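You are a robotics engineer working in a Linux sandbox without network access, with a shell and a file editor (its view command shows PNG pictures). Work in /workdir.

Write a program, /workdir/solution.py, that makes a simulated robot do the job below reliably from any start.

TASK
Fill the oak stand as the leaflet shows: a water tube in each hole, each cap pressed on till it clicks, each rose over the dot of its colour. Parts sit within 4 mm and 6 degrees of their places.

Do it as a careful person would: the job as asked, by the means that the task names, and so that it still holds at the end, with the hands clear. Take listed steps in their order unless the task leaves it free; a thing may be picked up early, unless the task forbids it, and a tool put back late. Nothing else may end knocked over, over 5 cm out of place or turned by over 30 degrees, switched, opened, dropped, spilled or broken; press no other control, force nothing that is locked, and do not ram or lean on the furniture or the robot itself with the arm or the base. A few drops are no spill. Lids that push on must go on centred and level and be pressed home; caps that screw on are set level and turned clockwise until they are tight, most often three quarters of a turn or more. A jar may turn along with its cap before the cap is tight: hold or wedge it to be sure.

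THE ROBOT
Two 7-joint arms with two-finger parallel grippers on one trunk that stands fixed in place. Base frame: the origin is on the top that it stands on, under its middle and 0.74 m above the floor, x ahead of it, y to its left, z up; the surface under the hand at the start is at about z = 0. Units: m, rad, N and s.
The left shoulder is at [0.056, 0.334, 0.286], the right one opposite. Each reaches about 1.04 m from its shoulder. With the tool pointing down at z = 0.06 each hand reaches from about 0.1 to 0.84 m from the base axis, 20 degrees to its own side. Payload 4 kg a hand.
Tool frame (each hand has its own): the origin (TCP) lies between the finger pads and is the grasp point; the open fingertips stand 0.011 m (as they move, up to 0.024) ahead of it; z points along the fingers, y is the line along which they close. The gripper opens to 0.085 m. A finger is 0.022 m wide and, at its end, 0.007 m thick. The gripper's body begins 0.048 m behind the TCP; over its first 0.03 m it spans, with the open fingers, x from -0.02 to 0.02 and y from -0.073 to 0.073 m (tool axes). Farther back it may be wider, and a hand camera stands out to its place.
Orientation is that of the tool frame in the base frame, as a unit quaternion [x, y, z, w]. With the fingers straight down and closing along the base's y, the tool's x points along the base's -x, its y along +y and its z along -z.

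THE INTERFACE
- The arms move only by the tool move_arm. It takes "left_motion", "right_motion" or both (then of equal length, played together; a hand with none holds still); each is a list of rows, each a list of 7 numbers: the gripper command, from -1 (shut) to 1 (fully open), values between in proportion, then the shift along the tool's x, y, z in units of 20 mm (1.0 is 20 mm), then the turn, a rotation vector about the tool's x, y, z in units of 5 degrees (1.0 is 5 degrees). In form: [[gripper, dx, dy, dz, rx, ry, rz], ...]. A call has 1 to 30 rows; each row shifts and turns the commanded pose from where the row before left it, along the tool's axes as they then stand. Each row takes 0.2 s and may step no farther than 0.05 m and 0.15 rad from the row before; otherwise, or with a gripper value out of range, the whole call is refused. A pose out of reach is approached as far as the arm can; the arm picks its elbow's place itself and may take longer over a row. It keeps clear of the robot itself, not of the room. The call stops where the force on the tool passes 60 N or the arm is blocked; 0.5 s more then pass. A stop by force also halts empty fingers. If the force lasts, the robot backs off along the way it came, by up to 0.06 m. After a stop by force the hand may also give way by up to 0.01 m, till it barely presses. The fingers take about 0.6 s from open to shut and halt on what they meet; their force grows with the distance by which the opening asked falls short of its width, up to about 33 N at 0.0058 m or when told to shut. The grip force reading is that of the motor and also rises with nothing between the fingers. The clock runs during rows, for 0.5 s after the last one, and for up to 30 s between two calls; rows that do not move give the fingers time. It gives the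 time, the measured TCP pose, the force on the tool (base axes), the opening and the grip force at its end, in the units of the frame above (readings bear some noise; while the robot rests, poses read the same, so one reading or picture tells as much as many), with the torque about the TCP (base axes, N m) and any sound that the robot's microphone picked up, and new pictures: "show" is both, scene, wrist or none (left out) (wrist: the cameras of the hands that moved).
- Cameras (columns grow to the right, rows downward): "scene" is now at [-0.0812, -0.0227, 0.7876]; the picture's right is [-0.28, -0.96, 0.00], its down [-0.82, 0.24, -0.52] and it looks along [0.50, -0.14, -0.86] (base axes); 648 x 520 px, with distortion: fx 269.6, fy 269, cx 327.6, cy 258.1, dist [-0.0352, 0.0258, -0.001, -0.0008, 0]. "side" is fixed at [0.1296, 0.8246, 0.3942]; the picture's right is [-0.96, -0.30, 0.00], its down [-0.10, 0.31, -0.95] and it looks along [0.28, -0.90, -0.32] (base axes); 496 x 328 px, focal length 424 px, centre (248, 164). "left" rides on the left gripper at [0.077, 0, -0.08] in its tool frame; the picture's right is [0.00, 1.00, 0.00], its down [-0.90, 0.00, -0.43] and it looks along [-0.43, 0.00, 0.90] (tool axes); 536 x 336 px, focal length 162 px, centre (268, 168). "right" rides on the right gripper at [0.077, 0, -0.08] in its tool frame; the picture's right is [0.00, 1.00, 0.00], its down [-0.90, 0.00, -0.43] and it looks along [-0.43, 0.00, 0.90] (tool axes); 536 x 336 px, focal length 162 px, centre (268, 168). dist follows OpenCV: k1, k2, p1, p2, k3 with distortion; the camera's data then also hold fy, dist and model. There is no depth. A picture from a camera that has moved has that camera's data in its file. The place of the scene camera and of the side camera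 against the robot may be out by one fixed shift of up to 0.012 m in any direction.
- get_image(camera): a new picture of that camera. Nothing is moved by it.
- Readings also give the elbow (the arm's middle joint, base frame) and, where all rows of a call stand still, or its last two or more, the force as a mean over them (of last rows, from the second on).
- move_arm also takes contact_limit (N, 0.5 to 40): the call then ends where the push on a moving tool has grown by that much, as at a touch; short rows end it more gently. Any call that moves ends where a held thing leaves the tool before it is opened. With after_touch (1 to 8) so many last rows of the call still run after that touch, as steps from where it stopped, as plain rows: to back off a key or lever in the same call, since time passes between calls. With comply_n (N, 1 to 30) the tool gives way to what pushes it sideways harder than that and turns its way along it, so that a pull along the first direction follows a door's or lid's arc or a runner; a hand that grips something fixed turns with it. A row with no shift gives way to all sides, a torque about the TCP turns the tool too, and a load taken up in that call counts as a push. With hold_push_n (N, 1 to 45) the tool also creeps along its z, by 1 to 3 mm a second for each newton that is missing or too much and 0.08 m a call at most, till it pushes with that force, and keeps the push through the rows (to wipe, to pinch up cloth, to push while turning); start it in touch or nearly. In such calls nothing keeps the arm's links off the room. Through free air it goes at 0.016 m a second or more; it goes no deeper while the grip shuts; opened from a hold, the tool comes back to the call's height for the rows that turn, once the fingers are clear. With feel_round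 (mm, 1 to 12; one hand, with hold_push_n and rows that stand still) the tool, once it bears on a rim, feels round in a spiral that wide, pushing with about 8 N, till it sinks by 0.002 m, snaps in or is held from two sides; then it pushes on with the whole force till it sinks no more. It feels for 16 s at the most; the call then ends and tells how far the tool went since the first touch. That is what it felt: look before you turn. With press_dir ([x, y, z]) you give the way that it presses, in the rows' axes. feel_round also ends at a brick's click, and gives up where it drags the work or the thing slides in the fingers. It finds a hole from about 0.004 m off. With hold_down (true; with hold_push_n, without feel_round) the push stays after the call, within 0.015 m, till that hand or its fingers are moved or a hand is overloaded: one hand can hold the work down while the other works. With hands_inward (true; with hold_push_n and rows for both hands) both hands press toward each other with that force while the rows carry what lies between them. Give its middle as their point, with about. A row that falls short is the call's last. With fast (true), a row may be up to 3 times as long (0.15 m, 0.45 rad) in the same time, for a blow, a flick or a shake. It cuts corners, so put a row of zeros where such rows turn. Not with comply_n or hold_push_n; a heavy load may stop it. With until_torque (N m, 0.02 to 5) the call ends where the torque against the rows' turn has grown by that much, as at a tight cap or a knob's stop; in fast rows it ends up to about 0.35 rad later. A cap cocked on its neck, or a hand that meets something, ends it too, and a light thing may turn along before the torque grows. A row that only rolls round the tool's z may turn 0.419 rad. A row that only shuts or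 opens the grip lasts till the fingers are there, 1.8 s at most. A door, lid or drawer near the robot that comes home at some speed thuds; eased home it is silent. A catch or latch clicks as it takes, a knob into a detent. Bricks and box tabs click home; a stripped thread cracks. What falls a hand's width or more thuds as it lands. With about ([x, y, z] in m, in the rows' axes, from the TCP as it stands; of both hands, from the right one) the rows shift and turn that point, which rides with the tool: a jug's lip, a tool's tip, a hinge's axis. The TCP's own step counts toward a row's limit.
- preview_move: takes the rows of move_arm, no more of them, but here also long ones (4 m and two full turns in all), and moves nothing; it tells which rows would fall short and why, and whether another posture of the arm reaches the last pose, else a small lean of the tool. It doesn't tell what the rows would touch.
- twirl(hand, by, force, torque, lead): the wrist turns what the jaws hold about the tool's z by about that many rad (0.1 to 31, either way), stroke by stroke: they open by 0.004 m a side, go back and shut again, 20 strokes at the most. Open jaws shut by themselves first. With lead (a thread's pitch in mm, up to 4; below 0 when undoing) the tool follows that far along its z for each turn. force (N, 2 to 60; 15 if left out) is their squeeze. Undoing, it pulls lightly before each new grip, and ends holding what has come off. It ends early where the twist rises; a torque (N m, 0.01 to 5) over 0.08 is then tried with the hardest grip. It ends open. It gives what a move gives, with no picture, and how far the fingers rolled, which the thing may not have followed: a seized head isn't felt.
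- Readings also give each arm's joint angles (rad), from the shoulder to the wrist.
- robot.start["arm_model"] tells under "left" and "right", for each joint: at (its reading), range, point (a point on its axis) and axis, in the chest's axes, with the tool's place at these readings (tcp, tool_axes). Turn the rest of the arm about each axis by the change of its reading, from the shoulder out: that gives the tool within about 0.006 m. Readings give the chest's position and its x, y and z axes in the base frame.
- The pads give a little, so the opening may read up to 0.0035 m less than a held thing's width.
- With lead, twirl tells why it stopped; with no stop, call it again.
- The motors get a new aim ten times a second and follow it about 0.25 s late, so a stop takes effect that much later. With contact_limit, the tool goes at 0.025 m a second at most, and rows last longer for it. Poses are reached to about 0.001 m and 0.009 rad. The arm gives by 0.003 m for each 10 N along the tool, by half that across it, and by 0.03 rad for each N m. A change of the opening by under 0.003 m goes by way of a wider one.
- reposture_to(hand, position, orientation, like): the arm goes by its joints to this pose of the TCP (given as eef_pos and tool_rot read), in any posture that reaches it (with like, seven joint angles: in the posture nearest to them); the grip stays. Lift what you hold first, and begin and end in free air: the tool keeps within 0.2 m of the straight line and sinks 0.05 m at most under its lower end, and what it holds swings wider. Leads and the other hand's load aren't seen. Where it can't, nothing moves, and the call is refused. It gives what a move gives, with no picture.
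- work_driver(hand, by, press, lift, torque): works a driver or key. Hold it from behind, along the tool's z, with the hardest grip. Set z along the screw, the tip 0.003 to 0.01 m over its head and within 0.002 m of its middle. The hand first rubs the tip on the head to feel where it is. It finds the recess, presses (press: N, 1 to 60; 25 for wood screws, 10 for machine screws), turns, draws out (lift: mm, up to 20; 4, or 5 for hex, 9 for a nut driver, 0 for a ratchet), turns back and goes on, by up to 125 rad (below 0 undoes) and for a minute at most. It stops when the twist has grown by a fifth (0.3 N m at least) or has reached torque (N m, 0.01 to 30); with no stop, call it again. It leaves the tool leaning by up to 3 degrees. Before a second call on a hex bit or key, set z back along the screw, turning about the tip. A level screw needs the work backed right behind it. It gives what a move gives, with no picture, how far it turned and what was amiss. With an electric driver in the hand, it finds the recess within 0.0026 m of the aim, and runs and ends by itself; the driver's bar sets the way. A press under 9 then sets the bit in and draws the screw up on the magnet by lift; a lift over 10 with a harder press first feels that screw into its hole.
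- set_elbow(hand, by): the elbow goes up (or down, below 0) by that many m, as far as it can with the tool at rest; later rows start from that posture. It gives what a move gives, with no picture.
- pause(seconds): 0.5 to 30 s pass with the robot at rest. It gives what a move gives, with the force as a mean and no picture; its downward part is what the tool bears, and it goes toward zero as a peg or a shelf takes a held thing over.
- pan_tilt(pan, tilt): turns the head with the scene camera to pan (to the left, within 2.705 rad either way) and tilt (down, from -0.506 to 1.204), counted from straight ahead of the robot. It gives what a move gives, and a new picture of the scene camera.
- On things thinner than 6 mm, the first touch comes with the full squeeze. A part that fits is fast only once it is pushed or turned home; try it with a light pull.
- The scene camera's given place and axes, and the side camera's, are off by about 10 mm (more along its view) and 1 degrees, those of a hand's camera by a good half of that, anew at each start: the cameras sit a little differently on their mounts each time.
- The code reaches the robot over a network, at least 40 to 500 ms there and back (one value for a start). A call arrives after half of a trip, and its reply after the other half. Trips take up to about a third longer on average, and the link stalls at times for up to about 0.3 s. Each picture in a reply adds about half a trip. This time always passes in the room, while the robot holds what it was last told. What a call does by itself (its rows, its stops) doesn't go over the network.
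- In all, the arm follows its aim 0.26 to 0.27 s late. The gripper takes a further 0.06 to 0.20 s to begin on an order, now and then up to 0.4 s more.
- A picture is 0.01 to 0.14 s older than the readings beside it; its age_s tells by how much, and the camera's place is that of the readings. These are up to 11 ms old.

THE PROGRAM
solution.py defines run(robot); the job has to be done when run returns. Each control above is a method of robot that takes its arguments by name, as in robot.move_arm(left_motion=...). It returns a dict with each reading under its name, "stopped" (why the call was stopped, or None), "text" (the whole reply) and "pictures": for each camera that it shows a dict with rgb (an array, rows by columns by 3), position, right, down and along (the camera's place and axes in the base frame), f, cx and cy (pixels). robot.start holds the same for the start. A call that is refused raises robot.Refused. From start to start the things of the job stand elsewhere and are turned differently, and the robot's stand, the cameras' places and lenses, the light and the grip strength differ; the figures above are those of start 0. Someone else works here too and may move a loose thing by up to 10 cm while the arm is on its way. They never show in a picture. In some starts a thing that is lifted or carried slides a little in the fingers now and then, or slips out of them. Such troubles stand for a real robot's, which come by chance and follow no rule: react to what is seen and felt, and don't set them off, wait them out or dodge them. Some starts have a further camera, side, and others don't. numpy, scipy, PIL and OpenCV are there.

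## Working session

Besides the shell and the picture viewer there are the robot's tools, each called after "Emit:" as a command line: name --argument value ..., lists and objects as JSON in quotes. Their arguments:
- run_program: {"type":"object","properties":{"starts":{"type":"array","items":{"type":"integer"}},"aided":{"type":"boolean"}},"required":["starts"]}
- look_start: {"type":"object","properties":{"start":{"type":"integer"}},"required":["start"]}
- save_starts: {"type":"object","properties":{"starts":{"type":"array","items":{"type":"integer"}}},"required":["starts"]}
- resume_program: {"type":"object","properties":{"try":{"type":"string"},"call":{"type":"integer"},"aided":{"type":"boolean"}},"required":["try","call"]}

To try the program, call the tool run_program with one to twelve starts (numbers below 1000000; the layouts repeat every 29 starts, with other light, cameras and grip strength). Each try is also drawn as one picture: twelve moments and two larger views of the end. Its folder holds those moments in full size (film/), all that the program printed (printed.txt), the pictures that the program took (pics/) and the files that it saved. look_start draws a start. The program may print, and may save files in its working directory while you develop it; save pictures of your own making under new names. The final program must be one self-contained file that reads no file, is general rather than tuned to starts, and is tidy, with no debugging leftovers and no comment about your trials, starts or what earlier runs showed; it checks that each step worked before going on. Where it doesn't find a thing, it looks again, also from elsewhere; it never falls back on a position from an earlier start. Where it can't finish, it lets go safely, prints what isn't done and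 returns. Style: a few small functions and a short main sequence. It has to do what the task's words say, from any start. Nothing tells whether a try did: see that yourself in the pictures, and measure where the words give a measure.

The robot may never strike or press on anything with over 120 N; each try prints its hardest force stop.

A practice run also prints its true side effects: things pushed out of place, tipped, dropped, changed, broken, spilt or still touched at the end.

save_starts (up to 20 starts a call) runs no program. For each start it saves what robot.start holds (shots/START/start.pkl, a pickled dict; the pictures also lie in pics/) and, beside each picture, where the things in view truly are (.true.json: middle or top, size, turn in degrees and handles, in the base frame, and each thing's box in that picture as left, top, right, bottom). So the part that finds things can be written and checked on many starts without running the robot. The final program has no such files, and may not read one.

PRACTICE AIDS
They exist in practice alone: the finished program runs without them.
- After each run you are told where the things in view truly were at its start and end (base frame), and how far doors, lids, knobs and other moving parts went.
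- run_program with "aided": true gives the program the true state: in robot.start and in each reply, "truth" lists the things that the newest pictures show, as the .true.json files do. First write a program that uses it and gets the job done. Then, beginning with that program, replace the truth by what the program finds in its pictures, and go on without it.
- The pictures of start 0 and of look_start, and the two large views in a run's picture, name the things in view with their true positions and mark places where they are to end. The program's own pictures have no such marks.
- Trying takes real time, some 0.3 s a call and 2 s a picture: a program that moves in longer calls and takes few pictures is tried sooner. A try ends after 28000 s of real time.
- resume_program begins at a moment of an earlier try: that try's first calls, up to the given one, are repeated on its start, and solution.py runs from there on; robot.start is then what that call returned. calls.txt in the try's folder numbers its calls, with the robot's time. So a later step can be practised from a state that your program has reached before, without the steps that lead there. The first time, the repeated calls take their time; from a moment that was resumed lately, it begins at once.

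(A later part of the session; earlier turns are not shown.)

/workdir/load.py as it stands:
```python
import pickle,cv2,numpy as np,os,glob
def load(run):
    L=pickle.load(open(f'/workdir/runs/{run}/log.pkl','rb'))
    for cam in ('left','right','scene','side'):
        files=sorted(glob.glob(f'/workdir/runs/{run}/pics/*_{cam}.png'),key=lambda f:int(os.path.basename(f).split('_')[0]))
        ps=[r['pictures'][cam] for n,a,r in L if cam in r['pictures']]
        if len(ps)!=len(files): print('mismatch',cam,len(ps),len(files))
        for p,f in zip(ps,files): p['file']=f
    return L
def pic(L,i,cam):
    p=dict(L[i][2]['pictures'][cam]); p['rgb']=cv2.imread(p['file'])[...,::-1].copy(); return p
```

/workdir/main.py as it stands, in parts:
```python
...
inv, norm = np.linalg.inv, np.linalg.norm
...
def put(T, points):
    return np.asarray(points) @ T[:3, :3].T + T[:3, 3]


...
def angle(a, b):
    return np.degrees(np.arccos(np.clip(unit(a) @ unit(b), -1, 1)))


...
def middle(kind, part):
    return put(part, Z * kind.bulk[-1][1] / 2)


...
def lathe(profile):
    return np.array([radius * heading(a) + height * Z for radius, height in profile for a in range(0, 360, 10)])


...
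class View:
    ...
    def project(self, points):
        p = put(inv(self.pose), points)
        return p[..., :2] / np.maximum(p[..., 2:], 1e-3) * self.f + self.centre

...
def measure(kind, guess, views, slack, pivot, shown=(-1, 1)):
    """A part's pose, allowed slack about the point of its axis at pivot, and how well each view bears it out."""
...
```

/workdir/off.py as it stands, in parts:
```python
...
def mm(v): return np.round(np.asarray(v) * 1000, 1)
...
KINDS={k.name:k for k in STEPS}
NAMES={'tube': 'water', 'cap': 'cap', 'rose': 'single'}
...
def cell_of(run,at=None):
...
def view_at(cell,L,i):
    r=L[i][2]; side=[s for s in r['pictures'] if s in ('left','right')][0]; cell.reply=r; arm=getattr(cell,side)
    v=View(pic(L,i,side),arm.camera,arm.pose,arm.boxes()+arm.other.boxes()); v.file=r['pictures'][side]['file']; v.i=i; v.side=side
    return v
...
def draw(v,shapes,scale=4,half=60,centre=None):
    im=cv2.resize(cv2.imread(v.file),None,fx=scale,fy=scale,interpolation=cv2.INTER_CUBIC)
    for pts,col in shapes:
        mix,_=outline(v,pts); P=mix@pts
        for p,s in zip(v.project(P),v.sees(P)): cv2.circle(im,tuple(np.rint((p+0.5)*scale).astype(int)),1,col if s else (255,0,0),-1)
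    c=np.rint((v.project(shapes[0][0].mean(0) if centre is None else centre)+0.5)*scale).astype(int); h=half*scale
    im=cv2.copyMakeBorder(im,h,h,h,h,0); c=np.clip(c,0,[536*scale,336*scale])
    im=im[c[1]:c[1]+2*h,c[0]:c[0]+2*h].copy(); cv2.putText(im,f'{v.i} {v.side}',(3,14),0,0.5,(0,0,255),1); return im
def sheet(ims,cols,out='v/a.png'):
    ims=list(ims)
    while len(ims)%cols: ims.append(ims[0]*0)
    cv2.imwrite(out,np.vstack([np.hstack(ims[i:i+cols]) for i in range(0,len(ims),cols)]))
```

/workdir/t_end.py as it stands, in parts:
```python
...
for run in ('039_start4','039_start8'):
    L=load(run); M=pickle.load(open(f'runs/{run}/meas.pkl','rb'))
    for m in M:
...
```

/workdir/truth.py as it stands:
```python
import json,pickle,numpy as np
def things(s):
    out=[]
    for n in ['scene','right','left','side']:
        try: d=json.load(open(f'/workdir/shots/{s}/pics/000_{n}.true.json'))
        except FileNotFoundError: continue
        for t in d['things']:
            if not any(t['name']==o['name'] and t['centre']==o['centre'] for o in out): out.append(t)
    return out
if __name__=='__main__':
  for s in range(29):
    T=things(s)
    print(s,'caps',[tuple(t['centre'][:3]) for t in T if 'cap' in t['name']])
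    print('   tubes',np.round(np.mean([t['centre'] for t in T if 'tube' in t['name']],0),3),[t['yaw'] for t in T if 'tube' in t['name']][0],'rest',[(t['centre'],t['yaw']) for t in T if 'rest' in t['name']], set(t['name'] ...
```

```bash
cd /workdir; sed -n '1000,$p' main.py; cat dev.py; cat mk.py; cat drop.py; cat s.sh o.sh ed.py
```

```text
    path = next((path for path in paths if path), None)
    if not (path and arm.follow(path) and holding(arm, kind)):
        raise Setback(f'the {kind.name} did not get to the stand')


def mouth_of(cell, kind, hole, views):
    """The middle of the opening that takes the part, with z along the way in."""
    if kind is not CAP:
        return cell.seat(kind, hole) @ pose(Z * (kind.entry - kind.seat))
    tube, shares = seated_pose(cell, TUBE, hole, views)
    if shares.max() < 0.4:
        raise Setback('the tube is not in its hole')
    return (tube if shares.min() > 0.5 else cell.seat(TUBE, hole)) @ pose(Z * kind.entry)


def seated_pose(cell, kind, hole, views):
    """The pose of a part that is at its seat, and how well each view bears it out."""
    seat = cell.seat(kind, hole)
    if kind is TUBE:
        return measure(TUBE, seat, views, (0.001, 0.001, 0.002, 0.04, 0.04, 0), 0.02, (0.043, 1))
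    if kind is CAP:
        return fit(lathe(CAP.profile), seat, views, (0.003, 0.003, 0.002, 0.03, 0.03, 0), (0.002, 1),
                   reaches=(6, 4, 2, 2))
    stem, shares = fit(lathe([(0.0027, 0.06), (0.0027, 0.13)]), seat @ pose(Z * 0.02), views,
                       (0.001, 0.001, 0, 0.05, 0.05, 0), (0.067, 0.088), reaches=(12, 8, 5, 3, 2, 2))
    return stem @ pose(-Z * 0.02), shares


def observers(arm, kind, hold, turn):
    """The hands whose cameras see the carried part; the other hand comes to look from its side."""
    foot = put(arm.pose, hold[:3, 3])
    own = bearing((arm.pose @ arm.camera.mount)[:3, 3] - foot) + turn
    point = foot + Z * (0.025 if kind is ROSE else -0.01)
    return [arm] + [arm.other] * watch(arm.other, point, (own - kind.apart, own + kind.apart))


def looks(eyes):
    return [eye.look() for eye in eyes]


def line_up(arm, kind, hole, hold, eyes, least):
    """Measures the part in the hand and moves it over its opening; gives the hold and, if that worked, the opening."""
    slack = (0.004, 0.002, 0.004, 0.15, 0.2, 0) if kind is ROSE else (0.004, 0.0005, 0.004, 0.02, 0.2, 0)
    for _ in range(4):
        views = looks(eyes)
        part, shares = measure(kind, arm.pose @ aligned_to_fingers(hold), views, slack, kind.grip, (-1, 0.095))
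        if not holding(arm, kind):
            raise Setback(f'the {kind.name} slipped out')
        if shares.min() < least:
            break
        hold, mouth = inv(arm.pose) @ part, mouth_of(arm.cell, kind, hole, views)
        goal = aligned(part, mouth @ pose(Z * HOVER))
        if norm(goal[:3, 3] - part[:3, 3]) < 0.008 and angle(goal[:3, 2], part[:3, 2]) < 4:
            return hold, mouth
        if arm.clearance([goal @ inv(hold)], alone=True)[0] < 0 or not arm.go(goal @ inv(hold)):
            break
    return hold, None


def aligned_to_fingers(hold):
    """The hold rolled about the part's axis so that its y is along the fingers' line of closing."""
    return hold @ pose(turn=Z * np.radians(bearing(hold[1, :3]) - 90))


def push_in(arm, kind, hold, mouth):
    """Lowers the part into its opening, feeling round if it bears on the rim; True if it went in."""
    above, down, way = aligned(arm.pose @ hold, mouth @ pose(Z * 0.006)), -mouth[:3, 2], kind.entry - kind.seat
    arm.go(above @ inv(hold), 0.012)
    arm.settle(hold[:3, 3], above[:3, 3])

    def left_to_go():
        return put(inv(mouth) @ arm.pose, hold[:3, 3])[2] + way

    def is_in():
        return arm.cell.clicked or left_to_go() < min(0.008, 0.6 * way)

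    arm.shift(down * (left_to_go() + kind.beyond), 0.005, contact_limit=kind.push)
    if not is_in() and kind is not ROSE and holding(arm, kind):
        arm.follow([arm.pose] * 2, hold_push_n=12, feel_round=3, press_dir=(down @ arm.pose[:3, :3]).tolist())
    return is_in()


def set_in(arm, kind, hole, hold):
    """Sets the carried part in, lets go and checks that it stays."""
    cell = arm.cell
    for turn, least in ((0, 0.5), (30, 0.45), (-30, 0.4), (15, 0.3), (-15, 0.2)):
        eyes = observers(arm, kind, hold, turn)
        hold, mouth = line_up(arm, kind, hole, hold, eyes, least)
        if mouth is not None:
            if push_in(arm, kind, hold, mouth) and (kind is not ROSE or is_seated(cell, kind, hole, looks(eyes[-1:]))):
                break
            arm.shift(Z * (mouth[2, 3] + HOVER - put(arm.pose, hold[:3, 3])[2]), 0.01)
    else:
        raise Setback(f'the {kind.name} did not go in')
    release(arm, kind, hole, hold)
    if kind is ROSE:
        straighten(arm, hole, hold, eyes)
    arm.shift(Z * 0.05)
    if not is_seated(cell, kind, hole, looks(eyes)):
        raise Setback(f'the {kind.name} did not stay in place')


def release(arm, kind, hole, hold):
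    """Stands the part upright in the middle of its hole and opens the fingers."""
    seat = arm.cell.seat(kind, hole)
    upright = aligned(arm.pose @ hold, pose(Z * (put(arm.pose, hold[:3, 3])[2] - seat[2, 3])) @ seat)
    arm.go(upright @ inv(hold), 0.004)
    arm.settle(put(hold, Z * kind.grip), put(upright, Z * kind.grip))
    arm.set_opening(kind.opening + LEEWAY)
    arm.load = []


def straighten(arm, hole, hold, eyes):
    """Takes a rose whose tube has sunk to one side between the open fingers and stands it up again."""
    for _ in range(3):
        cap, shares = seated_pose(arm.cell, CAP, hole, looks(eyes))
        off = (middle(CAP, cap) - middle(CAP, arm.cell.seat(CAP, hole))) * [1, 1, 0]
        if shares.min() < 0.6 or norm(off) < 0.003:
            break
        arm.shift(unit(off) * 0.012, 0.004)
        close_on(arm, ROSE, hole)
        arm.shift(Z * 0.002 - unit(off) * 0.012, 0.004)
        release(arm, ROSE, hole, hold)


def is_seated(cell, kind, hole, views):
    """Whether one of the views shows the part in its place."""
    found = (seated_pose(cell, kind, hole, [view]) for view in views)
    return any(shares[0] > 0.62 and norm(middle(kind, part) - middle(kind, cell.seat(kind, hole))) < 0.009
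               and angle(part[:3, 2], Z) < 15 for part, shares in found)


def recount(cell, hole):
    """Looks from two sides which parts are in place at the hole, up to the one that was being set in."""
    count, views = cell.filled[hole], []
    cell.filled[hole] += 1
    for arm in cell.arms:
        arm.other.park()
        if watch(arm, middle(CAP, cell.seat(CAP, hole)), [arm.sign * 35]):
            views.append(arm.look())
    seen = [step + 1 for step in range(count + 1) if is_seated(cell, STEPS[step], hole, views)]
    cell.filled[hole] = max(seen, default=0) if views else count


def press_home(cell, hole):
    """Presses on a cap from above with shut fingers, harder each time, until it has clicked."""
    top = put(cell.seat(CAP, hole), Z * (CAP.bulk[-1][1] + fingertip(0) + 0.015))
    for force, arm in product((6, 15, 25), cell.arms):
        if not cell.clicked:
            arm.other.park()
            arm.opening = 0.
            if arm.visit([hand_pose(top, yaw + 6 * force) for yaw in range(0, 360, 30)], 0.005):
                arm.shift(-Z * 0.025, 0.003, contact_limit=force)
                arm.shift(Z * 0.05)
            arm.opening = 0.085
    return cell.clicked


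# ---------------------------------------------------------------- the job

def next_part(cell, kind, hole):
    """Takes a loose part for this hole off the list, from left to right as the holes are filled."""
    cell.loose.sort(key=lambda loose: -loose[1][1, 3])
    fitting = [k for k, (other, _, colour) in enumerate(cell.loose)
               if other is kind and (colour is None or norm(cell.dots - colour, axis=1).argmin() == hole)]
    if not fitting:
        raise Setback(f'no {kind.name} was seen')
    return cell.loose.pop(fitting[cell.attempt // 2 % len(fitting)])[1]


def let_go(arm):
    """Lays aside what the hand may still hold, and opens the hand."""
    if arm.load and holding(arm, arm.load[0][0]):
        lay_aside(arm)
    arm.opening, arm.load = 0.085, []


def fill(cell, kind, hole):
    """Tries one step at one hole; after a setback it looks anew at the hole and at the table."""
    before, doubtful = cell.filled[hole], cell.attempt > 1
    try:
        arm, hold = pick(cell, kind, next_part(cell, kind, hole), hole)
        doubtful = True
        carry(arm, kind, hole, hold)
        set_in(arm, kind, hole, hold)
        cell.filled[hole], doubtful = before + 1, False
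    except Setback as setback:
        print(f'hole {hole + 1}: {setback}')
        if isinstance(setback, Cramped) and (kind is CAP or setback.part[2, 2] < 0.7 and cell.attempt):
            rake(cell, kind, setback.part)
    for arm in cell.arms:
        let_go(arm)
    if doubtful:
        recount(cell, hole)
    cell.attempt += 1
    if cell.filled[hole] > before:
        cell.attempt, cell.tried, cell.vain = 0, [], []
    if cell.attempt or cell.filled == [1] * 5:
        take_stock(cell, overviews(cell))


def work(cell):
    """Does each step at all holes before the next one; a hole that keeps failing is left as it is."""
    holes, tries = list(range(5)), [0] * 5
    while holes:
        hole = min(holes, key=lambda hole: cell.filled[hole])
        kind = STEPS[cell.filled[hole]]
        fill(cell, kind, hole)
        tries[hole] += 1
        if kind is CAP and cell.filled[hole] == 2 and not press_home(cell, hole):
            print(f'not done: the cap of hole {hole + 1} from the left has not clicked')
        if cell.filled[hole] == len(STEPS) or tries[hole] == 14:
            holes.remove(hole)


def run(robot):
    cell = Cell(robot)
    try:
        cell.left.park()
        get_bearings(cell)
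        work(cell)
    except Setback as setback:
        print(setback)
    for arm in cell.arms:
        arm.park()
    for hole, count in enumerate(cell.filled):
        for kind in STEPS[count:]:
            print(f'not done: the {kind.name} of hole {hole + 1} from the left')


class Logged:
    def __init__(self, robot):
        self.robot, self.start, self.Refused, self.log = robot, robot.start, robot.Refused, []
        self.keep('start', {}, robot.start)
    def keep(self, name, args, reply):
        r = dict(reply)
        r['pictures'] = {c: {k: v for k, v in p.items() if k != 'rgb'} for c, p in reply.get('pictures', {}).items()}
        self.log.append((name, args, r))
    def __getattr__(self, name):
        def call(**args):
            try: reply = getattr(self.robot, name)(**args)
            except self.Refused as e:
                say('REFUSED', name, str(e)[:200]); raise
            self.keep(name, args, reply)
            if name != 'preview_move':
                extra = [l[:260] for l in reply['text'].split('\n') if not l.startswith(('left_', 'right_', 'chest', 'head', 'time', 'pictures', 'left joints', 'right joints'))]
                if extra: say('    .', name, extra)
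            return reply
        return call

def say(*t):
    print(len(LOG.log) - 1, *t, file=OUT, flush=True)
def mm(v): return np.round(np.asarray(v) * 1000, 1)
def ps(T): return f'{mm(T[:3,3])} lean {angle(T[:3,2],Z):.1f}@{bearing(T[:3,2]):.0f}'
def truth_near(kind, T):
    c = put(T, Z * kind.bulk[-1][1] / 2)
    for n, a, r in LOG.log[:-4:-1]:
        ts = [t for t in r.get('truth') or [] if {'tube': 'water', 'cap': 'cap', 'rose': 'single'}[kind.name] in t['name']]
        if ts:
            t = min(ts, key=lambda t: norm(t['centre'] - c))
            return f"err {mm(c - t['centre'])} true tilt {t['tilt']}"
    return ''
def spy(name, after):
    f = globals()[name]
    def g(*a, **k):
        r = f(*a, **k); after(r, *a, **k); return r
    globals()[name] = g
spy('measure', lambda r, kind, guess, views, slack, pivot, *a: say('  measure', kind.name, ps(r[0]), 'moved', mm((inv(guess) @ r[0] @ pose(Z * pivot))[:3, 3] - Z * pivot), 'turned %.1f' % angle(guess[:3, 2], r[0][:3, 2]), r[1].round(2), truth_near(kind, r[0])))
MEAS = []
spy('measure', lambda r, kind, guess, views, slack, pivot, shown=(-1, 1): MEAS.append((kind.name, guess, [v.i for v in views], slack, pivot, shown, r)))
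_look = Arm.look
def _look2(self, *a):
    v = _look(self, *a); v.i = len(LOG.log) - 1; return v
Arm.look = _look2
spy('fit', lambda r, *a, **k: say('CALIB', r[1].round(2), [(mm((inv(c.given) @ c.mount)[:3, 3]), np.degrees(turn_of(inv(c.given) @ c.mount)).round(2)) for c in k['cameras']]) if k.get('cameras') else None)
spy('seated_pose', lambda r, cell, kind, hole, views: say('  seated', kind.name, mm(put(r[0], Z * min(kind.bulk[-1][1], 0.095)) - put(cell.seat(kind, hole), Z * min(kind.bulk[-1][1], 0.095))), r[1].round(2), truth_near(kind, r[0])))
spy('approach', lambda r, cell, kind, part, hole: say('PICK', kind.name, hole, r[0].side, r[1:], ps(part), 't=%.0f' % cell.reply['time']))
spy('pick', lambda r, *a: say('  picked', mm(r[0].read('opening')), r[0].read('grip_force')))
spy('carry', lambda r, arm, *a: say('  carried', mm(arm.pose[:3, 3]), 'cam', round(bearing(arm.pose[:3, 0])), mm(arm.read('opening')), arm.read('grip_force'), np.round(arm.read('joint angles'), 1)))
spy('watch', lambda r, arm, point, sides, *a: say('  watch', r, arm.side, round(bearing((arm.pose @ arm.camera.mount)[:3, 3] - point)), 'wanted', np.round(sides), 'dist', mm(norm((arm.pose @ arm.camera.mount)[:3, 3] - point)), 'tilt', round(angle(arm.pose[:3, 2], -Z)), np.round(arm.read('joint angles'), 1)))
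spy('push_in', lambda r, arm, kind, hold, mouth: say('  push', r, 'foot', mm(put(arm.pose, hold[:3, 3]) - mouth[:3, 3]), 'F', arm.read('force')))
spy('is_seated', lambda r, cell, kind, hole, views: say('  is_seated', r, truth_near(kind, cell.seat(kind, hole))))
spy('take_stock', lambda r, cell, views: len(cell.dots) and say('STOCK', len(views), *[f'{k.name[0]}{np.rint(middle(k, p) * 1000).astype(int).tolist()}' + ('L' if p[2, 2] < 0.7 and k is not ROSE else '') + (f'{norm(cell.dots - c, axis=1).argmin()}/{norm(cell.dots - c, axis=1).min():.2f}' if c is not None else '') for k, p, c in cell.loose]))
spy('get_bearings', lambda r, cell: say('STAND', ps(cell.stand), cell.dots.astype(float).round(2).tolist()))
spy('hollowness', lambda r, *a: say('  hollow %.2f' % r))
spy('look_again', lambda r, cell, kind, part, views: say('  look_again', ps(r), truth_near(kind, r)) if r[2, 2] < 0.7 and kind is not ROSE else None)
spy('close_on', lambda r, arm, kind, hole: kind is ROSE and say('  closed', mm(arm.opening), mm(arm.read('opening')), arm.read('grip_force')))
spy('recount', lambda r, cell, hole: say('RECOUNT', cell.filled))
spy('lay_aside', lambda r, *a: say('  set_down', ps(r)))
_init = Setback.__init__
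class Enough(BaseException): pass
SETBACKS = []
def _setback(self, *a):
    say('SETBACK', *a); _init(self, *a); SETBACKS.append(a)
    if len(SETBACKS) > MAX_SETBACKS: raise Enough()
Setback.__init__ = _setback

KINDS = {k.name: k for k in STEPS}
STATES = {}
def snapshot(cell):
    STATES[len(LOG.log) - 1] = dict(stand=cell.stand, dots=cell.dots, furniture=list(cell.furniture), filled=list(cell.filled), strength=cell.strength, attempt=cell.attempt,
        loose=[(k.name, p, c) for k, p, c in cell.loose],
        arms={a.side: dict({k: v for k, v in vars(a).items() if k not in ('cell', 'camera', 'load')}, camera=dict(vars(a.camera))) for a in cell.arms})
def restore(robot, st):
    cell = Cell.__new__(Cell)
    cell.robot, cell.reply = robot, robot.start
    cell.stand, cell.dots, cell.furniture, cell.filled = st['stand'], st['dots'], st['furniture'], list(st['filled'])
    cell.loose = [(KINDS[k], p, c) for k, p, c in st['loose']]; cell.strength = st.get('strength', 36); cell.clicked = False; cell.tried = []; cell.vain = []; cell.attempt = st.get('attempt', 0)
    for side, d in st['arms'].items():
        a = Arm.__new__(Arm); vars(a).update(d); a.cell, a.load = cell, []
        a.camera = Camera.__new__(Camera); vars(a.camera).update(d['camera']); setattr(cell, side, a)
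    cell.arms = cell.left, cell.right
    return cell
_fill = fill
def fill(cell, kind, hole):
    snapshot(cell); say('STATE', cell.filled, 't=%.0f' % cell.reply['time'], 'cpu %.0f' % __import__('time').process_time())
    if STOP_AT and sum(cell.filled) >= STOP_AT: raise Enough()
    return _fill(cell, kind, hole)

_run = run
def run(robot):
    import pickle, base64
    global LOG, OUT
    np.set_printoptions(suppress=True, linewidth=200)
    OUT = open('out.txt', 'w')
    LOG = Logged(robot)
    try:
        if 'experiment' in globals():
            experiment(restore(LOG, pickle.loads(base64.b64decode(RESUME))) if RESUME else Cell(LOG))
        elif RESUME:
            cell = restore(LOG, pickle.loads(base64.b64decode(RESUME)))
            work(cell)
            for arm in cell.arms: arm.park()
        else:
            _run(LOG)
    except Enough:
        print('stopped early')
    finally:
        pickle.dump(LOG.log, open('log.pkl', 'wb')); pickle.dump(STATES, open('states.pkl', 'wb')); pickle.dump(MEAS, open('meas.pkl', 'wb'))
spy('rake', lambda r, cell, kind, part: say('RAKE', ps(part), truth_near(kind, part)))
import argparse,pickle,base64
p=argparse.ArgumentParser(); p.add_argument('--resume',nargs=2); p.add_argument('--max',type=int,default=3); p.add_argument('--stop',type=int,default=0); p.add_argument('--extra'); a=p.parse_args()
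res=None
if a.resume: res=base64.b64encode(pickle.dumps(pickle.load(open(f'runs/{a.resume[0]}/states.pkl','rb'))[int(a.resume[1])])).decode()
s=open('main.py').read()+open('dev.py').read()+f'\nMAX_SETBACKS={a.max}\nSTOP_AT={a.stop}\nRESUME={res!r}\n'+(open(a.extra).read() if a.extra else '')
compile(s,'solution.py','exec'); open('solution.py','w').write(s)

DROPS = {('tube', 4): 0.45, ('rose', 0): 0.7, ('rose', 2): 0.45}
_carry = carry
def carry(arm, kind, hole, hold):
    share = DROPS.pop((kind.name, hole), None)
    if share is None: return _carry(arm, kind, hole, hold)
    paths = (arm.route(over, [seated]) for _, over, seated in places(arm, kind, hole, hold)[:12])
    path = next((path for path in paths if path), None)
    k = max(int(len(path) * share), 1)
    arm.follow(path[:k])
    if kind is TUBE: arm.go(arm.pose @ pose(turn=Y * (0.35 if arm.pose[2, 0] < 0 else -0.35)))
    arm.opening = 0.06; arm.follow([arm.pose] * 2)
    say('DROPPED', mm(arm.pose[:3, 3]))
    raise Setback('dropped on purpose')

TIPS = {1: 0.021, 4: -0.021}
_release = release
def release(arm, kind, hole, hold):
    _release(arm, kind, hole, hold)
    if kind is ROSE and hole in TIPS:
        by = arm.pose[:3, 1] * TIPS.pop(hole)
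        arm.shift(by, 0.003); arm.shift(-by, 0.003); say('TIPPED')
#!/bin/bash
# summary: setbacks, touches, weak shares, big errors
python3 - "$@" <<'P'
import sys,re
for run in sys.argv[1:]:
    print('==',run)
    lines=open(f'/workdir/runs/{run}/out.txt').read().split('\n'); last=''
    for l in lines:
        show=False
        if 'PICK' in l: last=' '.join(l.split()[:7]); continue
        if re.search('SETBACK|RECOUNT|REFUSED|out of reach|thud|left the tool|push False|is_seated False|watch False|DROPPED|look_again|set_down|blocked|force stop|CALIB',l): show=True
        m=re.search(r'measure (\w+).*turned (\S+) \[([\d. ]+)\]( err \[([-\d. ]+)\])?',l)
        if m:
            sh=[float(x) for x in m.group(3).split()]; er=[abs(float(x)) for x in (m.group(5) or '0').split()]
            if min(sh)<0.5 or max(er)>(5 if m.group(1)=='rose' else 2) or float(m.group(2))>6: show=True
        m=re.search(r'is_seated True err \[([-\d. ]+)\] true tilt (\d+)',l)
        if m and (max(abs(float(x)) for x in m.group(1).split())>3.2 or int(m.group(2))>2): show=True
        m=re.search(r'hollow (\S+)',l)
        if m and float(m.group(1))>1.3: show=True
        m=re.search(r'picked (\S+) (\S+)',l)
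        if m and 'rose' in last and float(m.group(2))>11.5: show=True
        if show:
            if last: print(last); last=''
            print(re.sub(r'move_arm \[.','',l)[:170])
    print([l for l in lines if 'STATE' in l][-1:])
P
#!/bin/bash
cut -c1-${W:-175} runs/$1/out.txt | sed -e 's/move_arm \["stopped in row \([0-9]*\) ([a-z]* hand): the force on the tool changed.*/touch \1/' -e "s/move_arm \['heard: snap'.*/snap/"
import re
class Ed:
    def __init__(self,f='main.py'): self.f=f; self.s=open(f).read()
    def rep(self,a,b):
        assert self.s.count(a)==1,(self.s.count(a),a)
        self.s=self.s.replace(a,b)
    def fn(self,name,new,indent=''):
        L=self.s.split('\n'); i=[k for k,l in enumerate(L) if l.startswith(indent+'def '+name+'(')]
        assert len(i)==1,(name,i); i=i[0]; j=i+1
        while j<len(L) and (L[j]=='' or L[j].startswith(indent+' ')): j+=1
        while L[j-1]=='': j-=1
        self.s='\n'.join(L[:i]+new.rstrip('\n').split('\n')+L[j:])
        self.s=re.sub(r'\n{4,}','\n\n\n',self.s)
    def save(self): open(self.f,'w').write(self.s)
```

```bash
cd /workdir; W=200 ./o.sh 041_start20 | sed -n '/^887 /,/^1045 /p'; ls runs/041_start20
```

```text
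887 PICK cap 3 left (75, 30) [362.5 -30.    1.5] lean 0.0@0 t=1866
888   measure cap [366.8 -29.2   1.5] lean 0.0@0 moved [4.3 0.8 0. ] turned 0.0 [1.] err [-0.2 -0.2  1. ] true tilt 0
891   measure cap [366.8 -28.8   1.5] lean 0.0@0 moved [0.  0.4 0. ] turned 0.0 [1. 1.] err [-0.2  0.2  1. ] true tilt 0
891   hollow 1.03
895   picked 23.5 37.6
897   carried [ 174.9 -251.5  164.3] cam 180 23.5 38.0 [ 0.8  1.2 -1.2  0.9  0.5  1.5  1.6]
899   watch True right -30 wanted [ 22. 332.] dist 190.1 tilt 60 [-0.5  0.7 -0.2  1.9 -0.   1.5  1.4]
901   measure cap [ 168.  -252.   135.6] lean 0.9@24 moved [-0.2 -0.3 -0.8] turned 0.6 [0.31 0.89] err [0.1 0.1 0.1] true tilt 1
903   watch True right 0 wanted [ 52. 362.] dist 267.4 tilt 30 [-0.2  0.6 -0.3  1.7  0.1  1.4  1.4]
905   measure cap [ 167.6 -252.3  136.3] lean 1.5@-4 moved [-0.5 -0.7 -0.2] turned 1.3 [0.37 0.96] err [-0.2 -0.3  0.8] true tilt 1
907   watch True right -60 wanted [ -8. 302.] dist 189.5 tilt 30 [-0.8  0.3  0.   2.3 -0.1  1.   1.5]
909   measure cap [ 167.5 -251.5  136.3] lean 3.6@3 moved [-0.3  0.1 -0.1] turned 3.3 [0.21 0.85] err [-0.1  0.5  0.8] true tilt 1
911   watch True right -15 wanted [ 37. 347.] dist 229.4 tilt 30 [ 0.5  0.6  0.6  1.8 -0.4  1.4 -1.6]
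913   measure cap [ 165.8 -250.8  135.6] lean 3.4@-8 moved [-2.1  0.7 -0.9] turned 3.1 [0.27 1.  ] err [-1.9  1.1  0.1] true tilt 1
915   watch True right -44 wanted [  7. 317.] dist 191.2 tilt 30 [-0.6  0.4  0.   2.2 -0.1  1.   1.5]
917   measure cap [ 165.8 -249.9  137.6] lean 13.8@-21 moved [-0.9  1.2  1. ] turned 13.6 [0.4  0.74] err [-0.8  1.5  1.9] true tilt 1
917   measure tube [ 165.2 -251.1   12.5] lean 1.3@-51 moved [0.4 0.4 0.5] turned 1.3 [0.36 1.  ] err [ 0.8 -0.8  0.4] true tilt 0
917   seated tube [ 1.2 -0.6  0.4] [0.36 1.  ] err [ 0.8 -0.8  0.4] true tilt 0
920   measure cap [ 165.7 -252.1  136.7] lean 13.8@163 moved [-0.5  0.4 -2.4] turned 13.8 [0.23 0.89] err [-1.8  2.4  0. ] true tilt 14
920   measure tube [ 165.2 -251.3   11.6] lean 0.2@-44 moved [ 0.2  0.6 -0.4] turned 0.2 [0.79 1.  ] err [ 0.4 -0.4 -0.4] true tilt 0
920   seated tube [ 0.4  0.4 -0.4] [0.79 1.  ] err [ 0.4 -0.4 -0.4] true tilt 0
923   measure cap [ 165.2 -251.1  137.3] lean 2.8@-1 moved [ 0.9 -0.8  0.4] turned 2.6 [0.41 0.84] err [-1.5  0.9  0.8] true tilt 2
923   measure tube [ 165.4 -251.5   11.8] lean 0.2@-29 moved [ 0.3  0.4 -0.2] turned 0.2 [0.38 1.  ] err [ 0.5 -0.6 -0.2] true tilt 0
923   seated tube [ 0.5  0.3 -0.2] [0.38 1.  ] err [ 0.5 -0.6 -0.2] true tilt 0
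926     . touch 4
927     . move_arm ['the left tool went since the first touch: [-0.0024, 0.0004, -0.0006]']
927   push False foot [-2.6 -0.3 -0.4] F [-0.2, 1.2, 7.6]
928 SETBACK the cap did not go in
933     . touch 10
935   set_down [340.8 -11.    1.5] lean 0.1@172
937   watch True left 44 wanted [35] dist 159.5 tilt 30 [ 0.4  1.3 -1.3  1.3  0.9  1.   2.4]
943   watch True right -31 wanted [-35] dist 157.1 tilt 45 [-0.5  0.7 -0.1  2.2 -0.1  1.1  1.5]
944   measure tube [ 166.1 -251.6   12.5] lean 3.7@-135 moved [ 0.1 -0.7  0.5] turned 3.7 [0.97] err [-0.8 -0.5  0.4] true tilt 0
944   seated tube [-2.7 -3.4  0.4] [0.97] err [-0.8 -0.5  0.4] true tilt 0
944   is_seated True err [0.1 1.1 0. ] true tilt 0
944   seated cap [-4.1  2.6 -2.9] [0.42] err [ -3.3 -70.2  -3.1] true tilt 0
944   seated cap [ 0.   2.  -5.3] [0.55] err [ -0.9 -71.6  -5.8] true tilt 0
944   is_seated False err [ -0.9 -72.9  -0.5] true tilt 0
944 RECOUNT [2, 2, 2, 1, 1]
966 STOCK 6 r[355, -265, 26]1/0.10 r[352, -346, 26]3/0.00 r[340, -566, 26]2/0.09 r[342, -493, 26]0/0.24 r[347, -416, 26]4/0.09 c[338, -15, 8] c[225, -135, 8]
966 STATE [2, 2, 2, 1, 1] t=2015 cpu 295
970 PICK cap 3 left (60, 30) [337.5 -15.    1.5] lean 0.0@0 t=2043
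971   measure cap [340.7 -10.5   1.5] lean 0.0@0 moved [3.2 4.5 0. ] turned 0.0 [1.] err [-0.3  0.5  1. ] true tilt 0
974   measure cap [340.8 -10.4   1.5] lean 0.0@0 moved [0.1 0.1 0. ] turned 0.0 [1. 1.] err [-0.2  0.6  1. ] true tilt 0
974   hollow 1.02
978   picked 22.3 37.7
980   carried [ 175.3 -251.4  166.3] cam -180 22.3 37.8 [ 0.8  1.3 -1.3  0.9  0.6  1.6  1.5]
982   watch True right -30 wanted [-334.  -24.] dist 230.3 tilt 30 [ 0.2  0.5  0.3  1.9 -0.3  1.3 -1.8]
984   measure cap [ 166.5 -251.3  139.6] lean 2.1@-8 moved [-0.4 -0.2  1.4] turned 1.7 [0.42 0.85] err [-0.3 -0.3  2.1] true tilt 3
986   watch True right 0 wanted [-304.    6.] dist 267.6 tilt 30 [ 0.4  0.6  0.1  1.6 -0.2  1.4 -1.8]
988   measure cap [ 165.4 -251.4  139.1] lean 4.4@-15 moved [-1.2 -0.4  0.8] turned 4.1 [0.29 0.97] err [-1.1 -0.5  1.6] true tilt 3
990   watch True right -45 wanted [-364.  -54.] dist 191.4 tilt 60 [-1.   0.8 -0.5  2.   0.   1.4  1.2]
992   measure cap [ 166.6 -252.4  139.5] lean 2.0@-13 moved [-0.2 -1.5  1.3] turned 1.7 [0.24 0.83] err [-0.1 -1.4  2. ] true tilt 3
994   watch True right -15 wanted [ 40. 350.] dist 231.2 tilt 30 [-0.6  0.6 -0.6  1.9  0.2  1.3  1.2]
996   measure cap [ 166.3 -251.3  138.3] lean 1.1@-95 moved [-0.7 -0.6  0.1] turned 1.0 [0.24 0.89] err [-0.7 -0.5  0.8] true tilt 3
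998   watch True right -45 wanted [ 10. 320.] dist 190.8 tilt 30 [-1.   0.4 -0.5  2.2  0.1  1.   1.2]
1000   measure cap [ 165.5 -250.5  139.3] lean 7.9@-3 moved [-0.3  0.6  1.1] turned 7.6 [0.32 0.8 ] err [-0.6  0.5  1.8] true tilt 3
1000   measure tube [ 165.1 -252.7    9.8] lean 1.7@155 moved [-0.6 -0.6 -2.2] turned 1.7 [0.44 1.  ] err [-1.   0.8 -2.2] true tilt 0
1000   seated tube [-2.1  0.2 -2.2] [0.44 1.  ] err [-1.   0.8 -2.2] true tilt 0
1003   measure cap [ 159.3 -247.2  132.6] lean 15.3@-178 moved [-7.6  5.3 -4.5] turned 15.1 [0.31 1.  ] err [-8.4  5.7 -3.2] true tilt 9
1003   measure tube [ 165.1 -252.7   11.3] lean 0.5@-99 moved [-0.1 -1.  -0.7] turned 0.5 [0.7 1. ] err [ 0.  -0.1 -0.7] true tilt 0
1003   seated tube [-0.1 -1.5 -0.7] [0.7 1. ] err [ 0.  -0.1 -0.7] true tilt 0
1006   measure cap [ 160.4 -251.5  132.5] lean 3.9@-9 moved [-3.7  2.6 -2.9] turned 3.8 [0.23 1.  ] err [-12.2   8.5  -4.1] true tilt 7
1006   measure tube [ 164.7 -252.4   11. ] lean 0.5@-122 moved [-0.4 -0.7 -1. ] turned 0.5 [0.5 1. ] err [-0.4  0.3 -1. ] true tilt 0
1006   seated tube [-0.7 -1.1 -1. ] [0.5 1. ] err [-0.4  0.3 -1. ] true tilt 0
1009     . touch 5
1009   push True foot [-0.8  0.5 -5.2] F [-0.8, -0.2, 0.0]
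1014   seated cap [-0.1 -1.2 -0.1] [1.] err [ -1.  -74.1  -0.6] true tilt 0
1014   is_seated True err [ -0.9 -72.9  -0.5] true tilt 0
1019     . touch 9
1034 STATE [2, 2, 2, 2, 1] t=2159 cpu 299
1036 PICK cap 4 right (0, 30) [ 225.  -135.     1.5] lean 0.0@0 t=2165
1037   measure cap [ 227.9 -134.4    1.5] lean 0.0@0 moved [2.9 0.6 0. ] turned 0.0 [0.98] err [-0.1 -0.4  1. ] true tilt 0
1040   measure cap [ 228.1 -134.2    1.5] lean 0.0@0 moved [0.3 0.2 0. ] turned 0.0 [1.   0.98] err [ 0.1 -0.2  1. ] true tilt 0
1040   hollow 1.02
1044   picked 22.3 38.0
1046   carried [ 169.7 -322.9  166.4] cam -180 22.3 38.2 [-0.9  0.5 -1.3  2.3  0.3  1.2  2.5]
1048   watch True left 15 wanted [ 22. 332.] dist 192.3 tilt 30 [ 0.7  1.  -0.5  1.1 -0.1  1.2  0.3]
1050   measure cap [ 163.  -323.1  138.6] lean 2.1@174 moved [-1.2 -0.1  0.7] turned 2.1 [0.67 0.6 ] err [-0.2 -0.1  1.1] true tilt 2
1050   measure tube [ 165.3 -327.    11.4] lean 1.8@103 moved [-0.  -2.4 -0.6] turned 1.8 [0.33 1.  ] err [-0.  -1.7 -0.6] true tilt 0
1050   seated tube [-0.4 -0.6 -0.7] [0.33 1.  ] err [-0.  -1.7 -0.6] true tilt 0
1055     . snap
1055   push True foot [ 0.2  1.  -7.8] F [1.1, 0.9, 0.0]
1060   seated cap [-0.  -0.9 -0.2] [1.] err [ 0.1  0.2 -0.7] true tilt 0
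1060   is_seated True err [ 0.1  1.1 -0.5] true tilt 0
1060 STATE [2, 2, 2, 2, 2] t=2200 cpu 300
1064 PICK rose 0 right (0, -90) [ 247.7 -486.5   32.1] lean 93.5@-4 t=2208
1065   measure rose [ 245.7 -485.3   32.2] lean 93.5@-4 moved [-0.   1.  -2.1] turned 0.1 [0.98] err [-0.7 -0.1 -0.6] true tilt 93
1068   measure rose [ 246.1 -485.5   32.2] lean 93.5@-4 moved [0.  0.2 0.4] turned 0.4 [0.91 1.  ] err [-0.2  0.3 -0.6] true tilt 93
1072   closed 39.1 42.7 10.8
1073   picked 42.7 11.0
1076     . move_arm ['heard: thud']
1076 DROPPED [ 245.1 -182.1  255.9]
1076 SETBACK dropped on purpose
calls.txt
film
film.png
log.pkl
meas.pkl
out.txt
pics
printed.txt
solution.py
states.pkl
```

```bash
cd /workdir; cat off.py; ls runs/041_start20/pics | tail -n +1 | awk 'NR%20==0' | head -30; grep -n "" runs/041_start20/calls.txt | sed -n '896,903p' | cut -c1-200
```

```text
from main import *
from load import *
from truth import things
import time,pickle
np.set_printoptions(precision=2,suppress=True,linewidth=190)
def mm(v): return np.round(np.asarray(v) * 1000, 1)
def ps(T): return f'{mm(T[:3,3])} lean {angle(T[:3,2],Z):.1f}@{bearing(T[:3,2]):.0f}'
KINDS={k.name:k for k in STEPS}
NAMES={'tube': 'water', 'cap': 'cap', 'rose': 'single'}
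def truth_near(L,i,kind,T):
    c=put(T,Z*kind.bulk[-1][1]/2)
    for n,a,r in L[i:max(i-3,0):-1]:
        ts=[t for t in r.get('truth') or [] if NAMES[kind.name] in t['name']]
        if ts:
            t=min(ts,key=lambda t:norm(t['centre']-c)); return f"err {mm(c-t['centre'])} true tilt {t['tilt']}"
def cell_of(run,at=None):
    S=pickle.load(open(f'/workdir/runs/{run}/states.pkl','rb')); st=S[max([k for k in S if k<=at] or [min(S)]) if at is not None else min(S)]
    cell=Cell.__new__(Cell)
    cell.stand, cell.dots, cell.furniture, cell.filled = st['stand'], st['dots'], st['furniture'], list(st['filled'])
    cell.loose = [(KINDS[k], p, c) for k, p, c in st['loose']]
    for side, d in st['arms'].items():
        a = Arm.__new__(Arm); vars(a).update(d); a.cell, a.load = cell, []
        a.camera = Camera.__new__(Camera); vars(a.camera).update(d['camera']); setattr(cell, side, a)
    cell.arms = cell.left, cell.right; cell.attempt=st.get('attempt',0); cell.tried=[]; cell.vain=[]
    return cell
def view_at(cell,L,i):
    r=L[i][2]; side=[s for s in r['pictures'] if s in ('left','right')][0]; cell.reply=r; arm=getattr(cell,side)
    v=View(pic(L,i,side),arm.camera,arm.pose,arm.boxes()+arm.other.boxes()); v.file=r['pictures'][side]['file']; v.i=i; v.side=side
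    return v
def looks(L,lo,hi): return [i for i in range(max(lo,1),min(hi+1,len(L))) if L[i][2].get('pictures')]
def draw(v,shapes,scale=4,half=60,centre=None):
    im=cv2.resize(cv2.imread(v.file),None,fx=scale,fy=scale,interpolation=cv2.INTER_CUBIC)
    for pts,col in shapes:
        mix,_=outline(v,pts); P=mix@pts
        for p,s in zip(v.project(P),v.sees(P)): cv2.circle(im,tuple(np.rint((p+0.5)*scale).astype(int)),1,col if s else (255,0,0),-1)
    c=np.rint((v.project(shapes[0][0].mean(0) if centre is None else centre)+0.5)*scale).astype(int); h=half*scale
    im=cv2.copyMakeBorder(im,h,h,h,h,0); c=np.clip(c,0,[536*scale,336*scale])
    im=im[c[1]:c[1]+2*h,c[0]:c[0]+2*h].copy(); cv2.putText(im,f'{v.i} {v.side}',(3,14),0,0.5,(0,0,255),1); return im
def sheet(ims,cols,out='v/a.png'):
    ims=list(ims)
    while len(ims)%cols: ims.append(ims[0]*0)
    cv2.imwrite(out,np.vstack([np.hstack(ims[i:i+cols]) for i in range(0,len(ims),cols)]))
031_right.png
072_left.png
1027_right.png
1056_right.png
1074_right.png
1137_right.png
158_left.png
213_left.png
266_right.png
320_right.png
373_left.png
427_left.png
474_left.png
523_left.png
573_right.png
621_left.png
673_right.png
723_left.png
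767_left.png
811_right.png
845_left.png
882_right.png
925_left.png
966_left.png
985_left.png
896:896 1878.1 s preview_move
897:897 1881.3 s move_arm
898:898 1881.7 s preview_move
899:899 1885.1 s move_arm
900:900 1886.1 s move_arm
901:901 1887.3 s move_arm
902:902 1888.0 s preview_move
903:903 1890.8 s move_arm
```

```bash
cd /workdir; cat > t_a.py <<'E'
from off import *
import sys
run=sys.argv[1]; L=load(run); M=pickle.load(open(f'runs/{run}/meas.pkl','rb'))
want=[int(a) for a in sys.argv[2:]]; ims=[]
for name,guess,ids,slack,pivot,shown,r in M:
    if ids[-1] in want and name!='tube':
        cell=cell_of(run,ids[-1]); k=KINDS[name]
        for i in ids:
            v=view_at(cell,L,i); ims.append(draw(v,[(put(r[0],lathe(k.profile)),(0,0,255))],4,50))
sheet(ims,4)
E
cat load.py | head -20; python3 t_a.py 041_start20 901 984 1006 1050
```

```text
import pickle,cv2,numpy as np,os,glob
def load(run):
    L=pickle.load(open(f'/workdir/runs/{run}/log.pkl','rb'))
    for cam in ('left','right','scene','side'):
        files=sorted(glob.glob(f'/workdir/runs/{run}/pics/*_{cam}.png'),key=lambda f:int(os.path.basename(f).split('_')[0]))
        ps=[r['pictures'][cam] for n,a,r in L if cam in r['pictures']]
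        if len(ps)!=len(files): print('mismatch',cam,len(ps),len(files))
        for p,f in zip(ps,files): p['file']=f
    return L
def pic(L,i,cam):
    p=dict(L[i][2]['pictures'][cam]); p['rgb']=cv2.imread(p['file'])[...,::-1].copy(); return p
```

View /workdir/v/a.png

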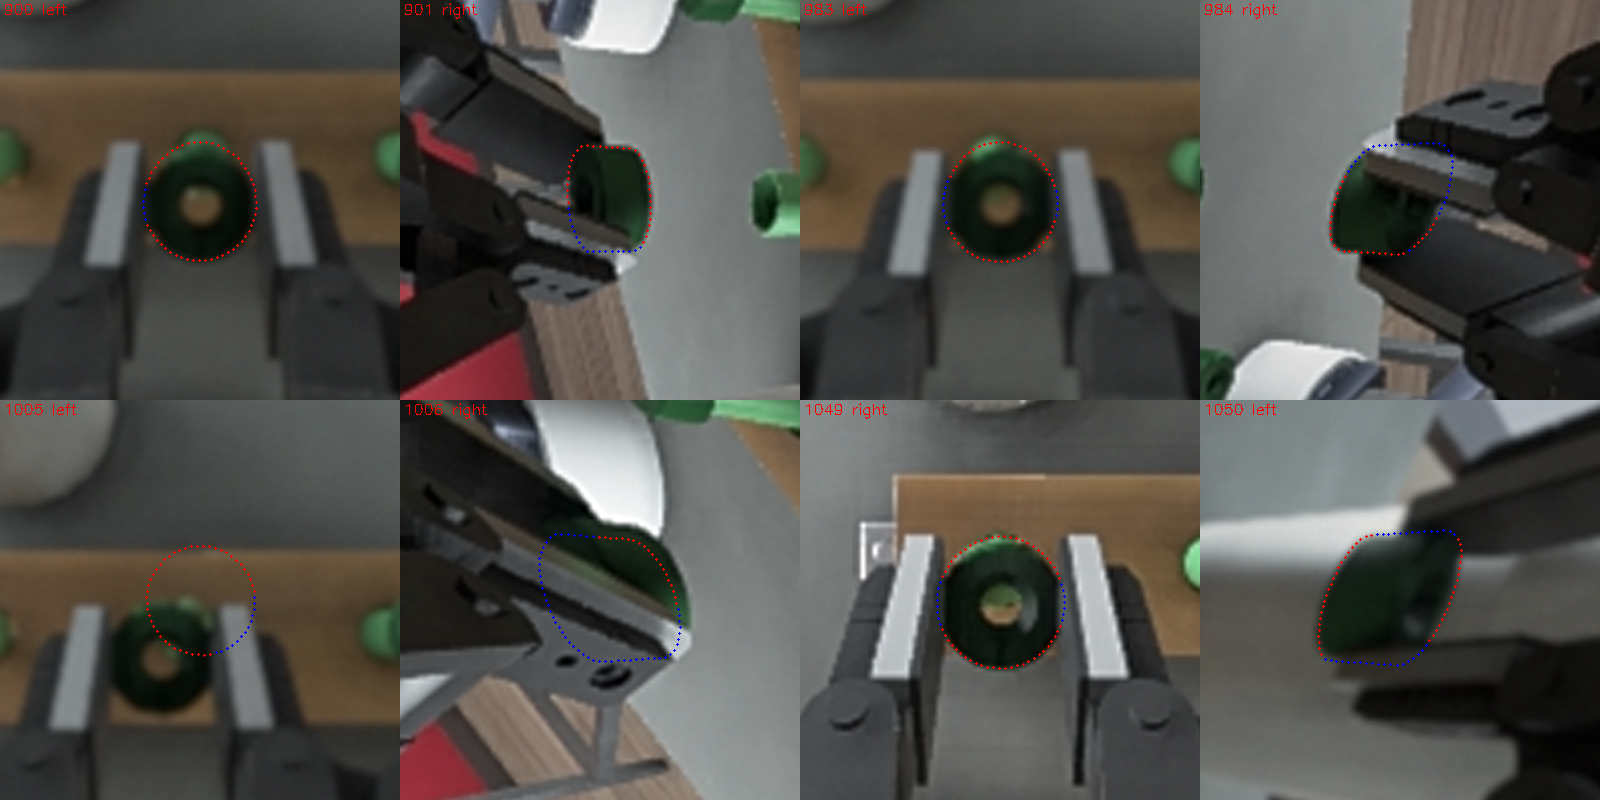

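```bash
cd /workdir; cat t_meas.py; ls runs; nproc; python3 - <<'E'
from off import *
run='041_start20'; L=load(run)
for i in (900,983,1005,1049):
    cell=cell_of(run,i); v=view_at(cell,L,i)
    a=getattr(cell,v.side)
    c=np.rint(v.project(put(a.pose,[0,0,0.016]))).astype(int); print(i,c,v.camera.tint)
    for k in range(3): print(v.rgb[k][c[1]-20:c[1]+22:2,c[0]+4].round().astype(int))
    print(v.green[c[1]-20:c[1]+22:2,c[0]+4].round().astype(int))
E
```

```text
from off import *
import sys
run=sys.argv[1]; L=load(run); M=pickle.load(open(f'runs/{run}/meas.pkl','rb')); ims=[]
for i in map(int,sys.argv[2:]):
    cell=cell_of(run,i)
    for name,guess,ids,slack,pivot,shown,(T,sh) in M:
        if ids[-1]==i:
            k=KINDS[name]; v=view_at(cell,L,i); print(i,name,ids,ps(T),sh,truth_near(L,i,k,T))
            ims.append(draw(v,[(put(T,lathe(k.profile)),(0,0,255))],4,50)); break
sheet(ims,4)
003_start8
004_start0
005_start0
005_start20
005_start6
005_start8
006_start0
007_start0
008_start0
009_start0
010_start0
011_start0
012_start0
013_start101
013_start102
013_start103
013_start104
014_start0
015_start0
016_start0
017_start0
018_start0
019_start14
019_start19
019_start26
019_start8
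020_start0
021_start3
022_start14
022_start8
023_start14
024_start1
024_start15
024_start8
024_start9
025_start1
025_start15
025_start8
025_start9
026_start15
027_start15
028_start14
028_start15
029_start14
029_start15
030_start0
030_start1
030_start14
030_start15
030_start3
030_start6
030_start8
030_start9
031_start22
031_start9
036_start16
036_start21
036_start26
036_start8
037_start2
037_start9
038_start26
038_start3
038_start8
038_start9
039_start4
039_start8
040_start4
041_start12
041_start20
2
900 [267 205] [1.01 1.01 0.98]
[77 66 56 61 43 27 18 18 12 26 68 82 64 25  6  7  9 11 46 62 63]
[61 55 61 83 68 47 34 31 23 33 60 65 51 22 12 16 18 19 49 64 64]
[46 39 43 61 48 32 21 21 13 18 41 46 35 12  5  9 11 12 45 61 62]
[ 0  3 12 22 23 18 14 11 10 10  6  1  2  3  6  8  8  7  4  3  2]
983 [267 205] [1.01 1.01 0.98]
[85 79 57 44 27 24 22 14 39 69 79 57 23  8  9  8 23 62 70 68 70]
[69 64 53 57 46 41 36 23 37 58 65 47 22 14 17 17 29 63 72 70 70]
[51 48 38 43 33 28 26 13 25 42 47 32 13  9 11 10 23 61 70 68 68]
[ 1  1  6 14 17 15 12  9  5  3  2  3  4  5  7  8  5  2  2  2  1]
1005 [267 205] [1.01 1.01 0.98]
[86 83 78 53 25 21 20  9 26 50 50 46 13  6  5  7 39 94 68 50 53]
[69 66 72 66 42 37 34 19 36 61 48 40 15 13 12 13 32 77 57 49 53]
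[52 49 53 49 28 26 24 10 22 44 34 30  6  6  6  6 18 59 47 46 52]
[ 0  0  7 15 16 14 11  9 12 14  7  3  5  7  6  6  3  0  0  2  1]
1049 [265 206] [1.02 1.   0.98]
[114 113 107  91  34  30  31  30  22  44  75  88 115  54  12  12  16  15  15  53  89]
[ 91  92  91 101  55  45  45  40  30  61  97  86  99  52  19  22  26  25  26  60  93]
[68 68 68 73 35 35 37 36 26 44 68 58 78 37 12 15 19 16 16 54 91]
[ 0  1  3 19 20 12 11  7  6 17 25 12  2  6  7  8  8  9 10  6  2]
```

```bash
cd /workdir; cat > t_chan.py <<'E'
from off import *
import sys,os,main
from multiprocessing import Pool
CH={'green':lambda v:v.g0,'r30':lambda v:v.g0*70/(v.light+30),'r60':lambda v:v.g0*110/(v.light+60),'r15':lambda v:v.g0*55/(v.light+15),'lin':lambda v:v.g0-0.08*v.light}
def one(run):
    out=[]
    L=load(run); M=pickle.load(open(f'runs/{run}/meas.pkl','rb'))
    for name,guess,ids,slack,pivot,shown,r in M:
        if name!=sys.argv[1]: continue
        k=KINDS[name]; c=middle(k,r[0])
        if name=='cap' and c[2]<0.1: continue
        ts=[t for n,a,rr in L[ids[-1]:ids[0]-1:-1] for t in rr.get('truth') or [] if NAMES[name] in t['name']]
        if not ts: continue
        t=min(ts,key=lambda t:norm(t['centre']-c))
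        if norm(t['centre']-c)>0.02: continue
        cell=cell_of(run,ids[-1]); vs=[view_at(cell,L,i) for i in ids]
        for v in vs: v.g0=v.green
        row={}
        for ch,f in CH.items():
            for v in vs: v.green=f(v)
            T,sh=measure(k,guess,vs,slack,pivot,shown)
            row[ch]=(mm(middle(k,T)-t['centre']),angle(T[:3,2],Z)-t['tilt'],sh)
        out.append((run,ids,c[2],row))
    return out
if __name__=='__main__':
    runs=[r for r in sorted(os.listdir('runs')) if r>='030' and os.path.exists(f'runs/{r}/meas.pkl')]
    with Pool(2) as p: res=sum(p.map(one,runs,1),[])
    pickle.dump(res,open(f'chan_{sys.argv[1]}.pkl','wb'))
    for ch in CH:
        e=np.array([r[3][ch][0] for r in res]); a=np.abs([r[3][ch][1] for r in res]); s=np.array([r[3][ch][2].min() for r in res]); h=norm(e[:,:2],axis=1)
        print(ch,len(e),'xy err pct',np.percentile(h,[50,90,97,100]),'z',np.percentile(e[:,2],[3,50,97]),'ang',np.percentile(a,[50,90,97,100]),'share',np.percentile(s,[0,3,10,25,50]))
E
time OMP_NUM_THREADS=1 python3 t_chan.py cap
```

```text
green 122 xy err pct [ 0.64  2.19  4.26 14.87] z [-2.76  0.7   2.04] ang [  1.83  36.35  77.95 110.74] share [0.21 0.24 0.36 0.48 0.63]
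r30 122 xy err pct [0.54 1.3  2.58 5.26] z [-1.15  0.5   2.05] ang [  3.06  36.25  81.12 109.72] share [0.29 0.38 0.47 0.58 0.71]
r60 122 xy err pct [0.57 1.25 3.06 5.12] z [-0.81  0.6   2.11] ang [  2.62  35.88  77.56 109.22] share [0.29 0.36 0.48 0.62 0.74]
r15 122 xy err pct [0.5  1.21 2.33 5.28] z [-0.77  0.4   2.17] ang [  2.99  34.14  81.92 108.82] share [0.29 0.38 0.47 0.58 0.7 ]
lin 122 xy err pct [0.51 1.34 3.64 5.95] z [-0.85  0.55  2.07] ang [  1.48  37.84  80.18 104.76] share [0.19 0.31 0.51 0.67 0.78]
real	0m33.772s
user	0m57.183s
sys	0m0.311s
```

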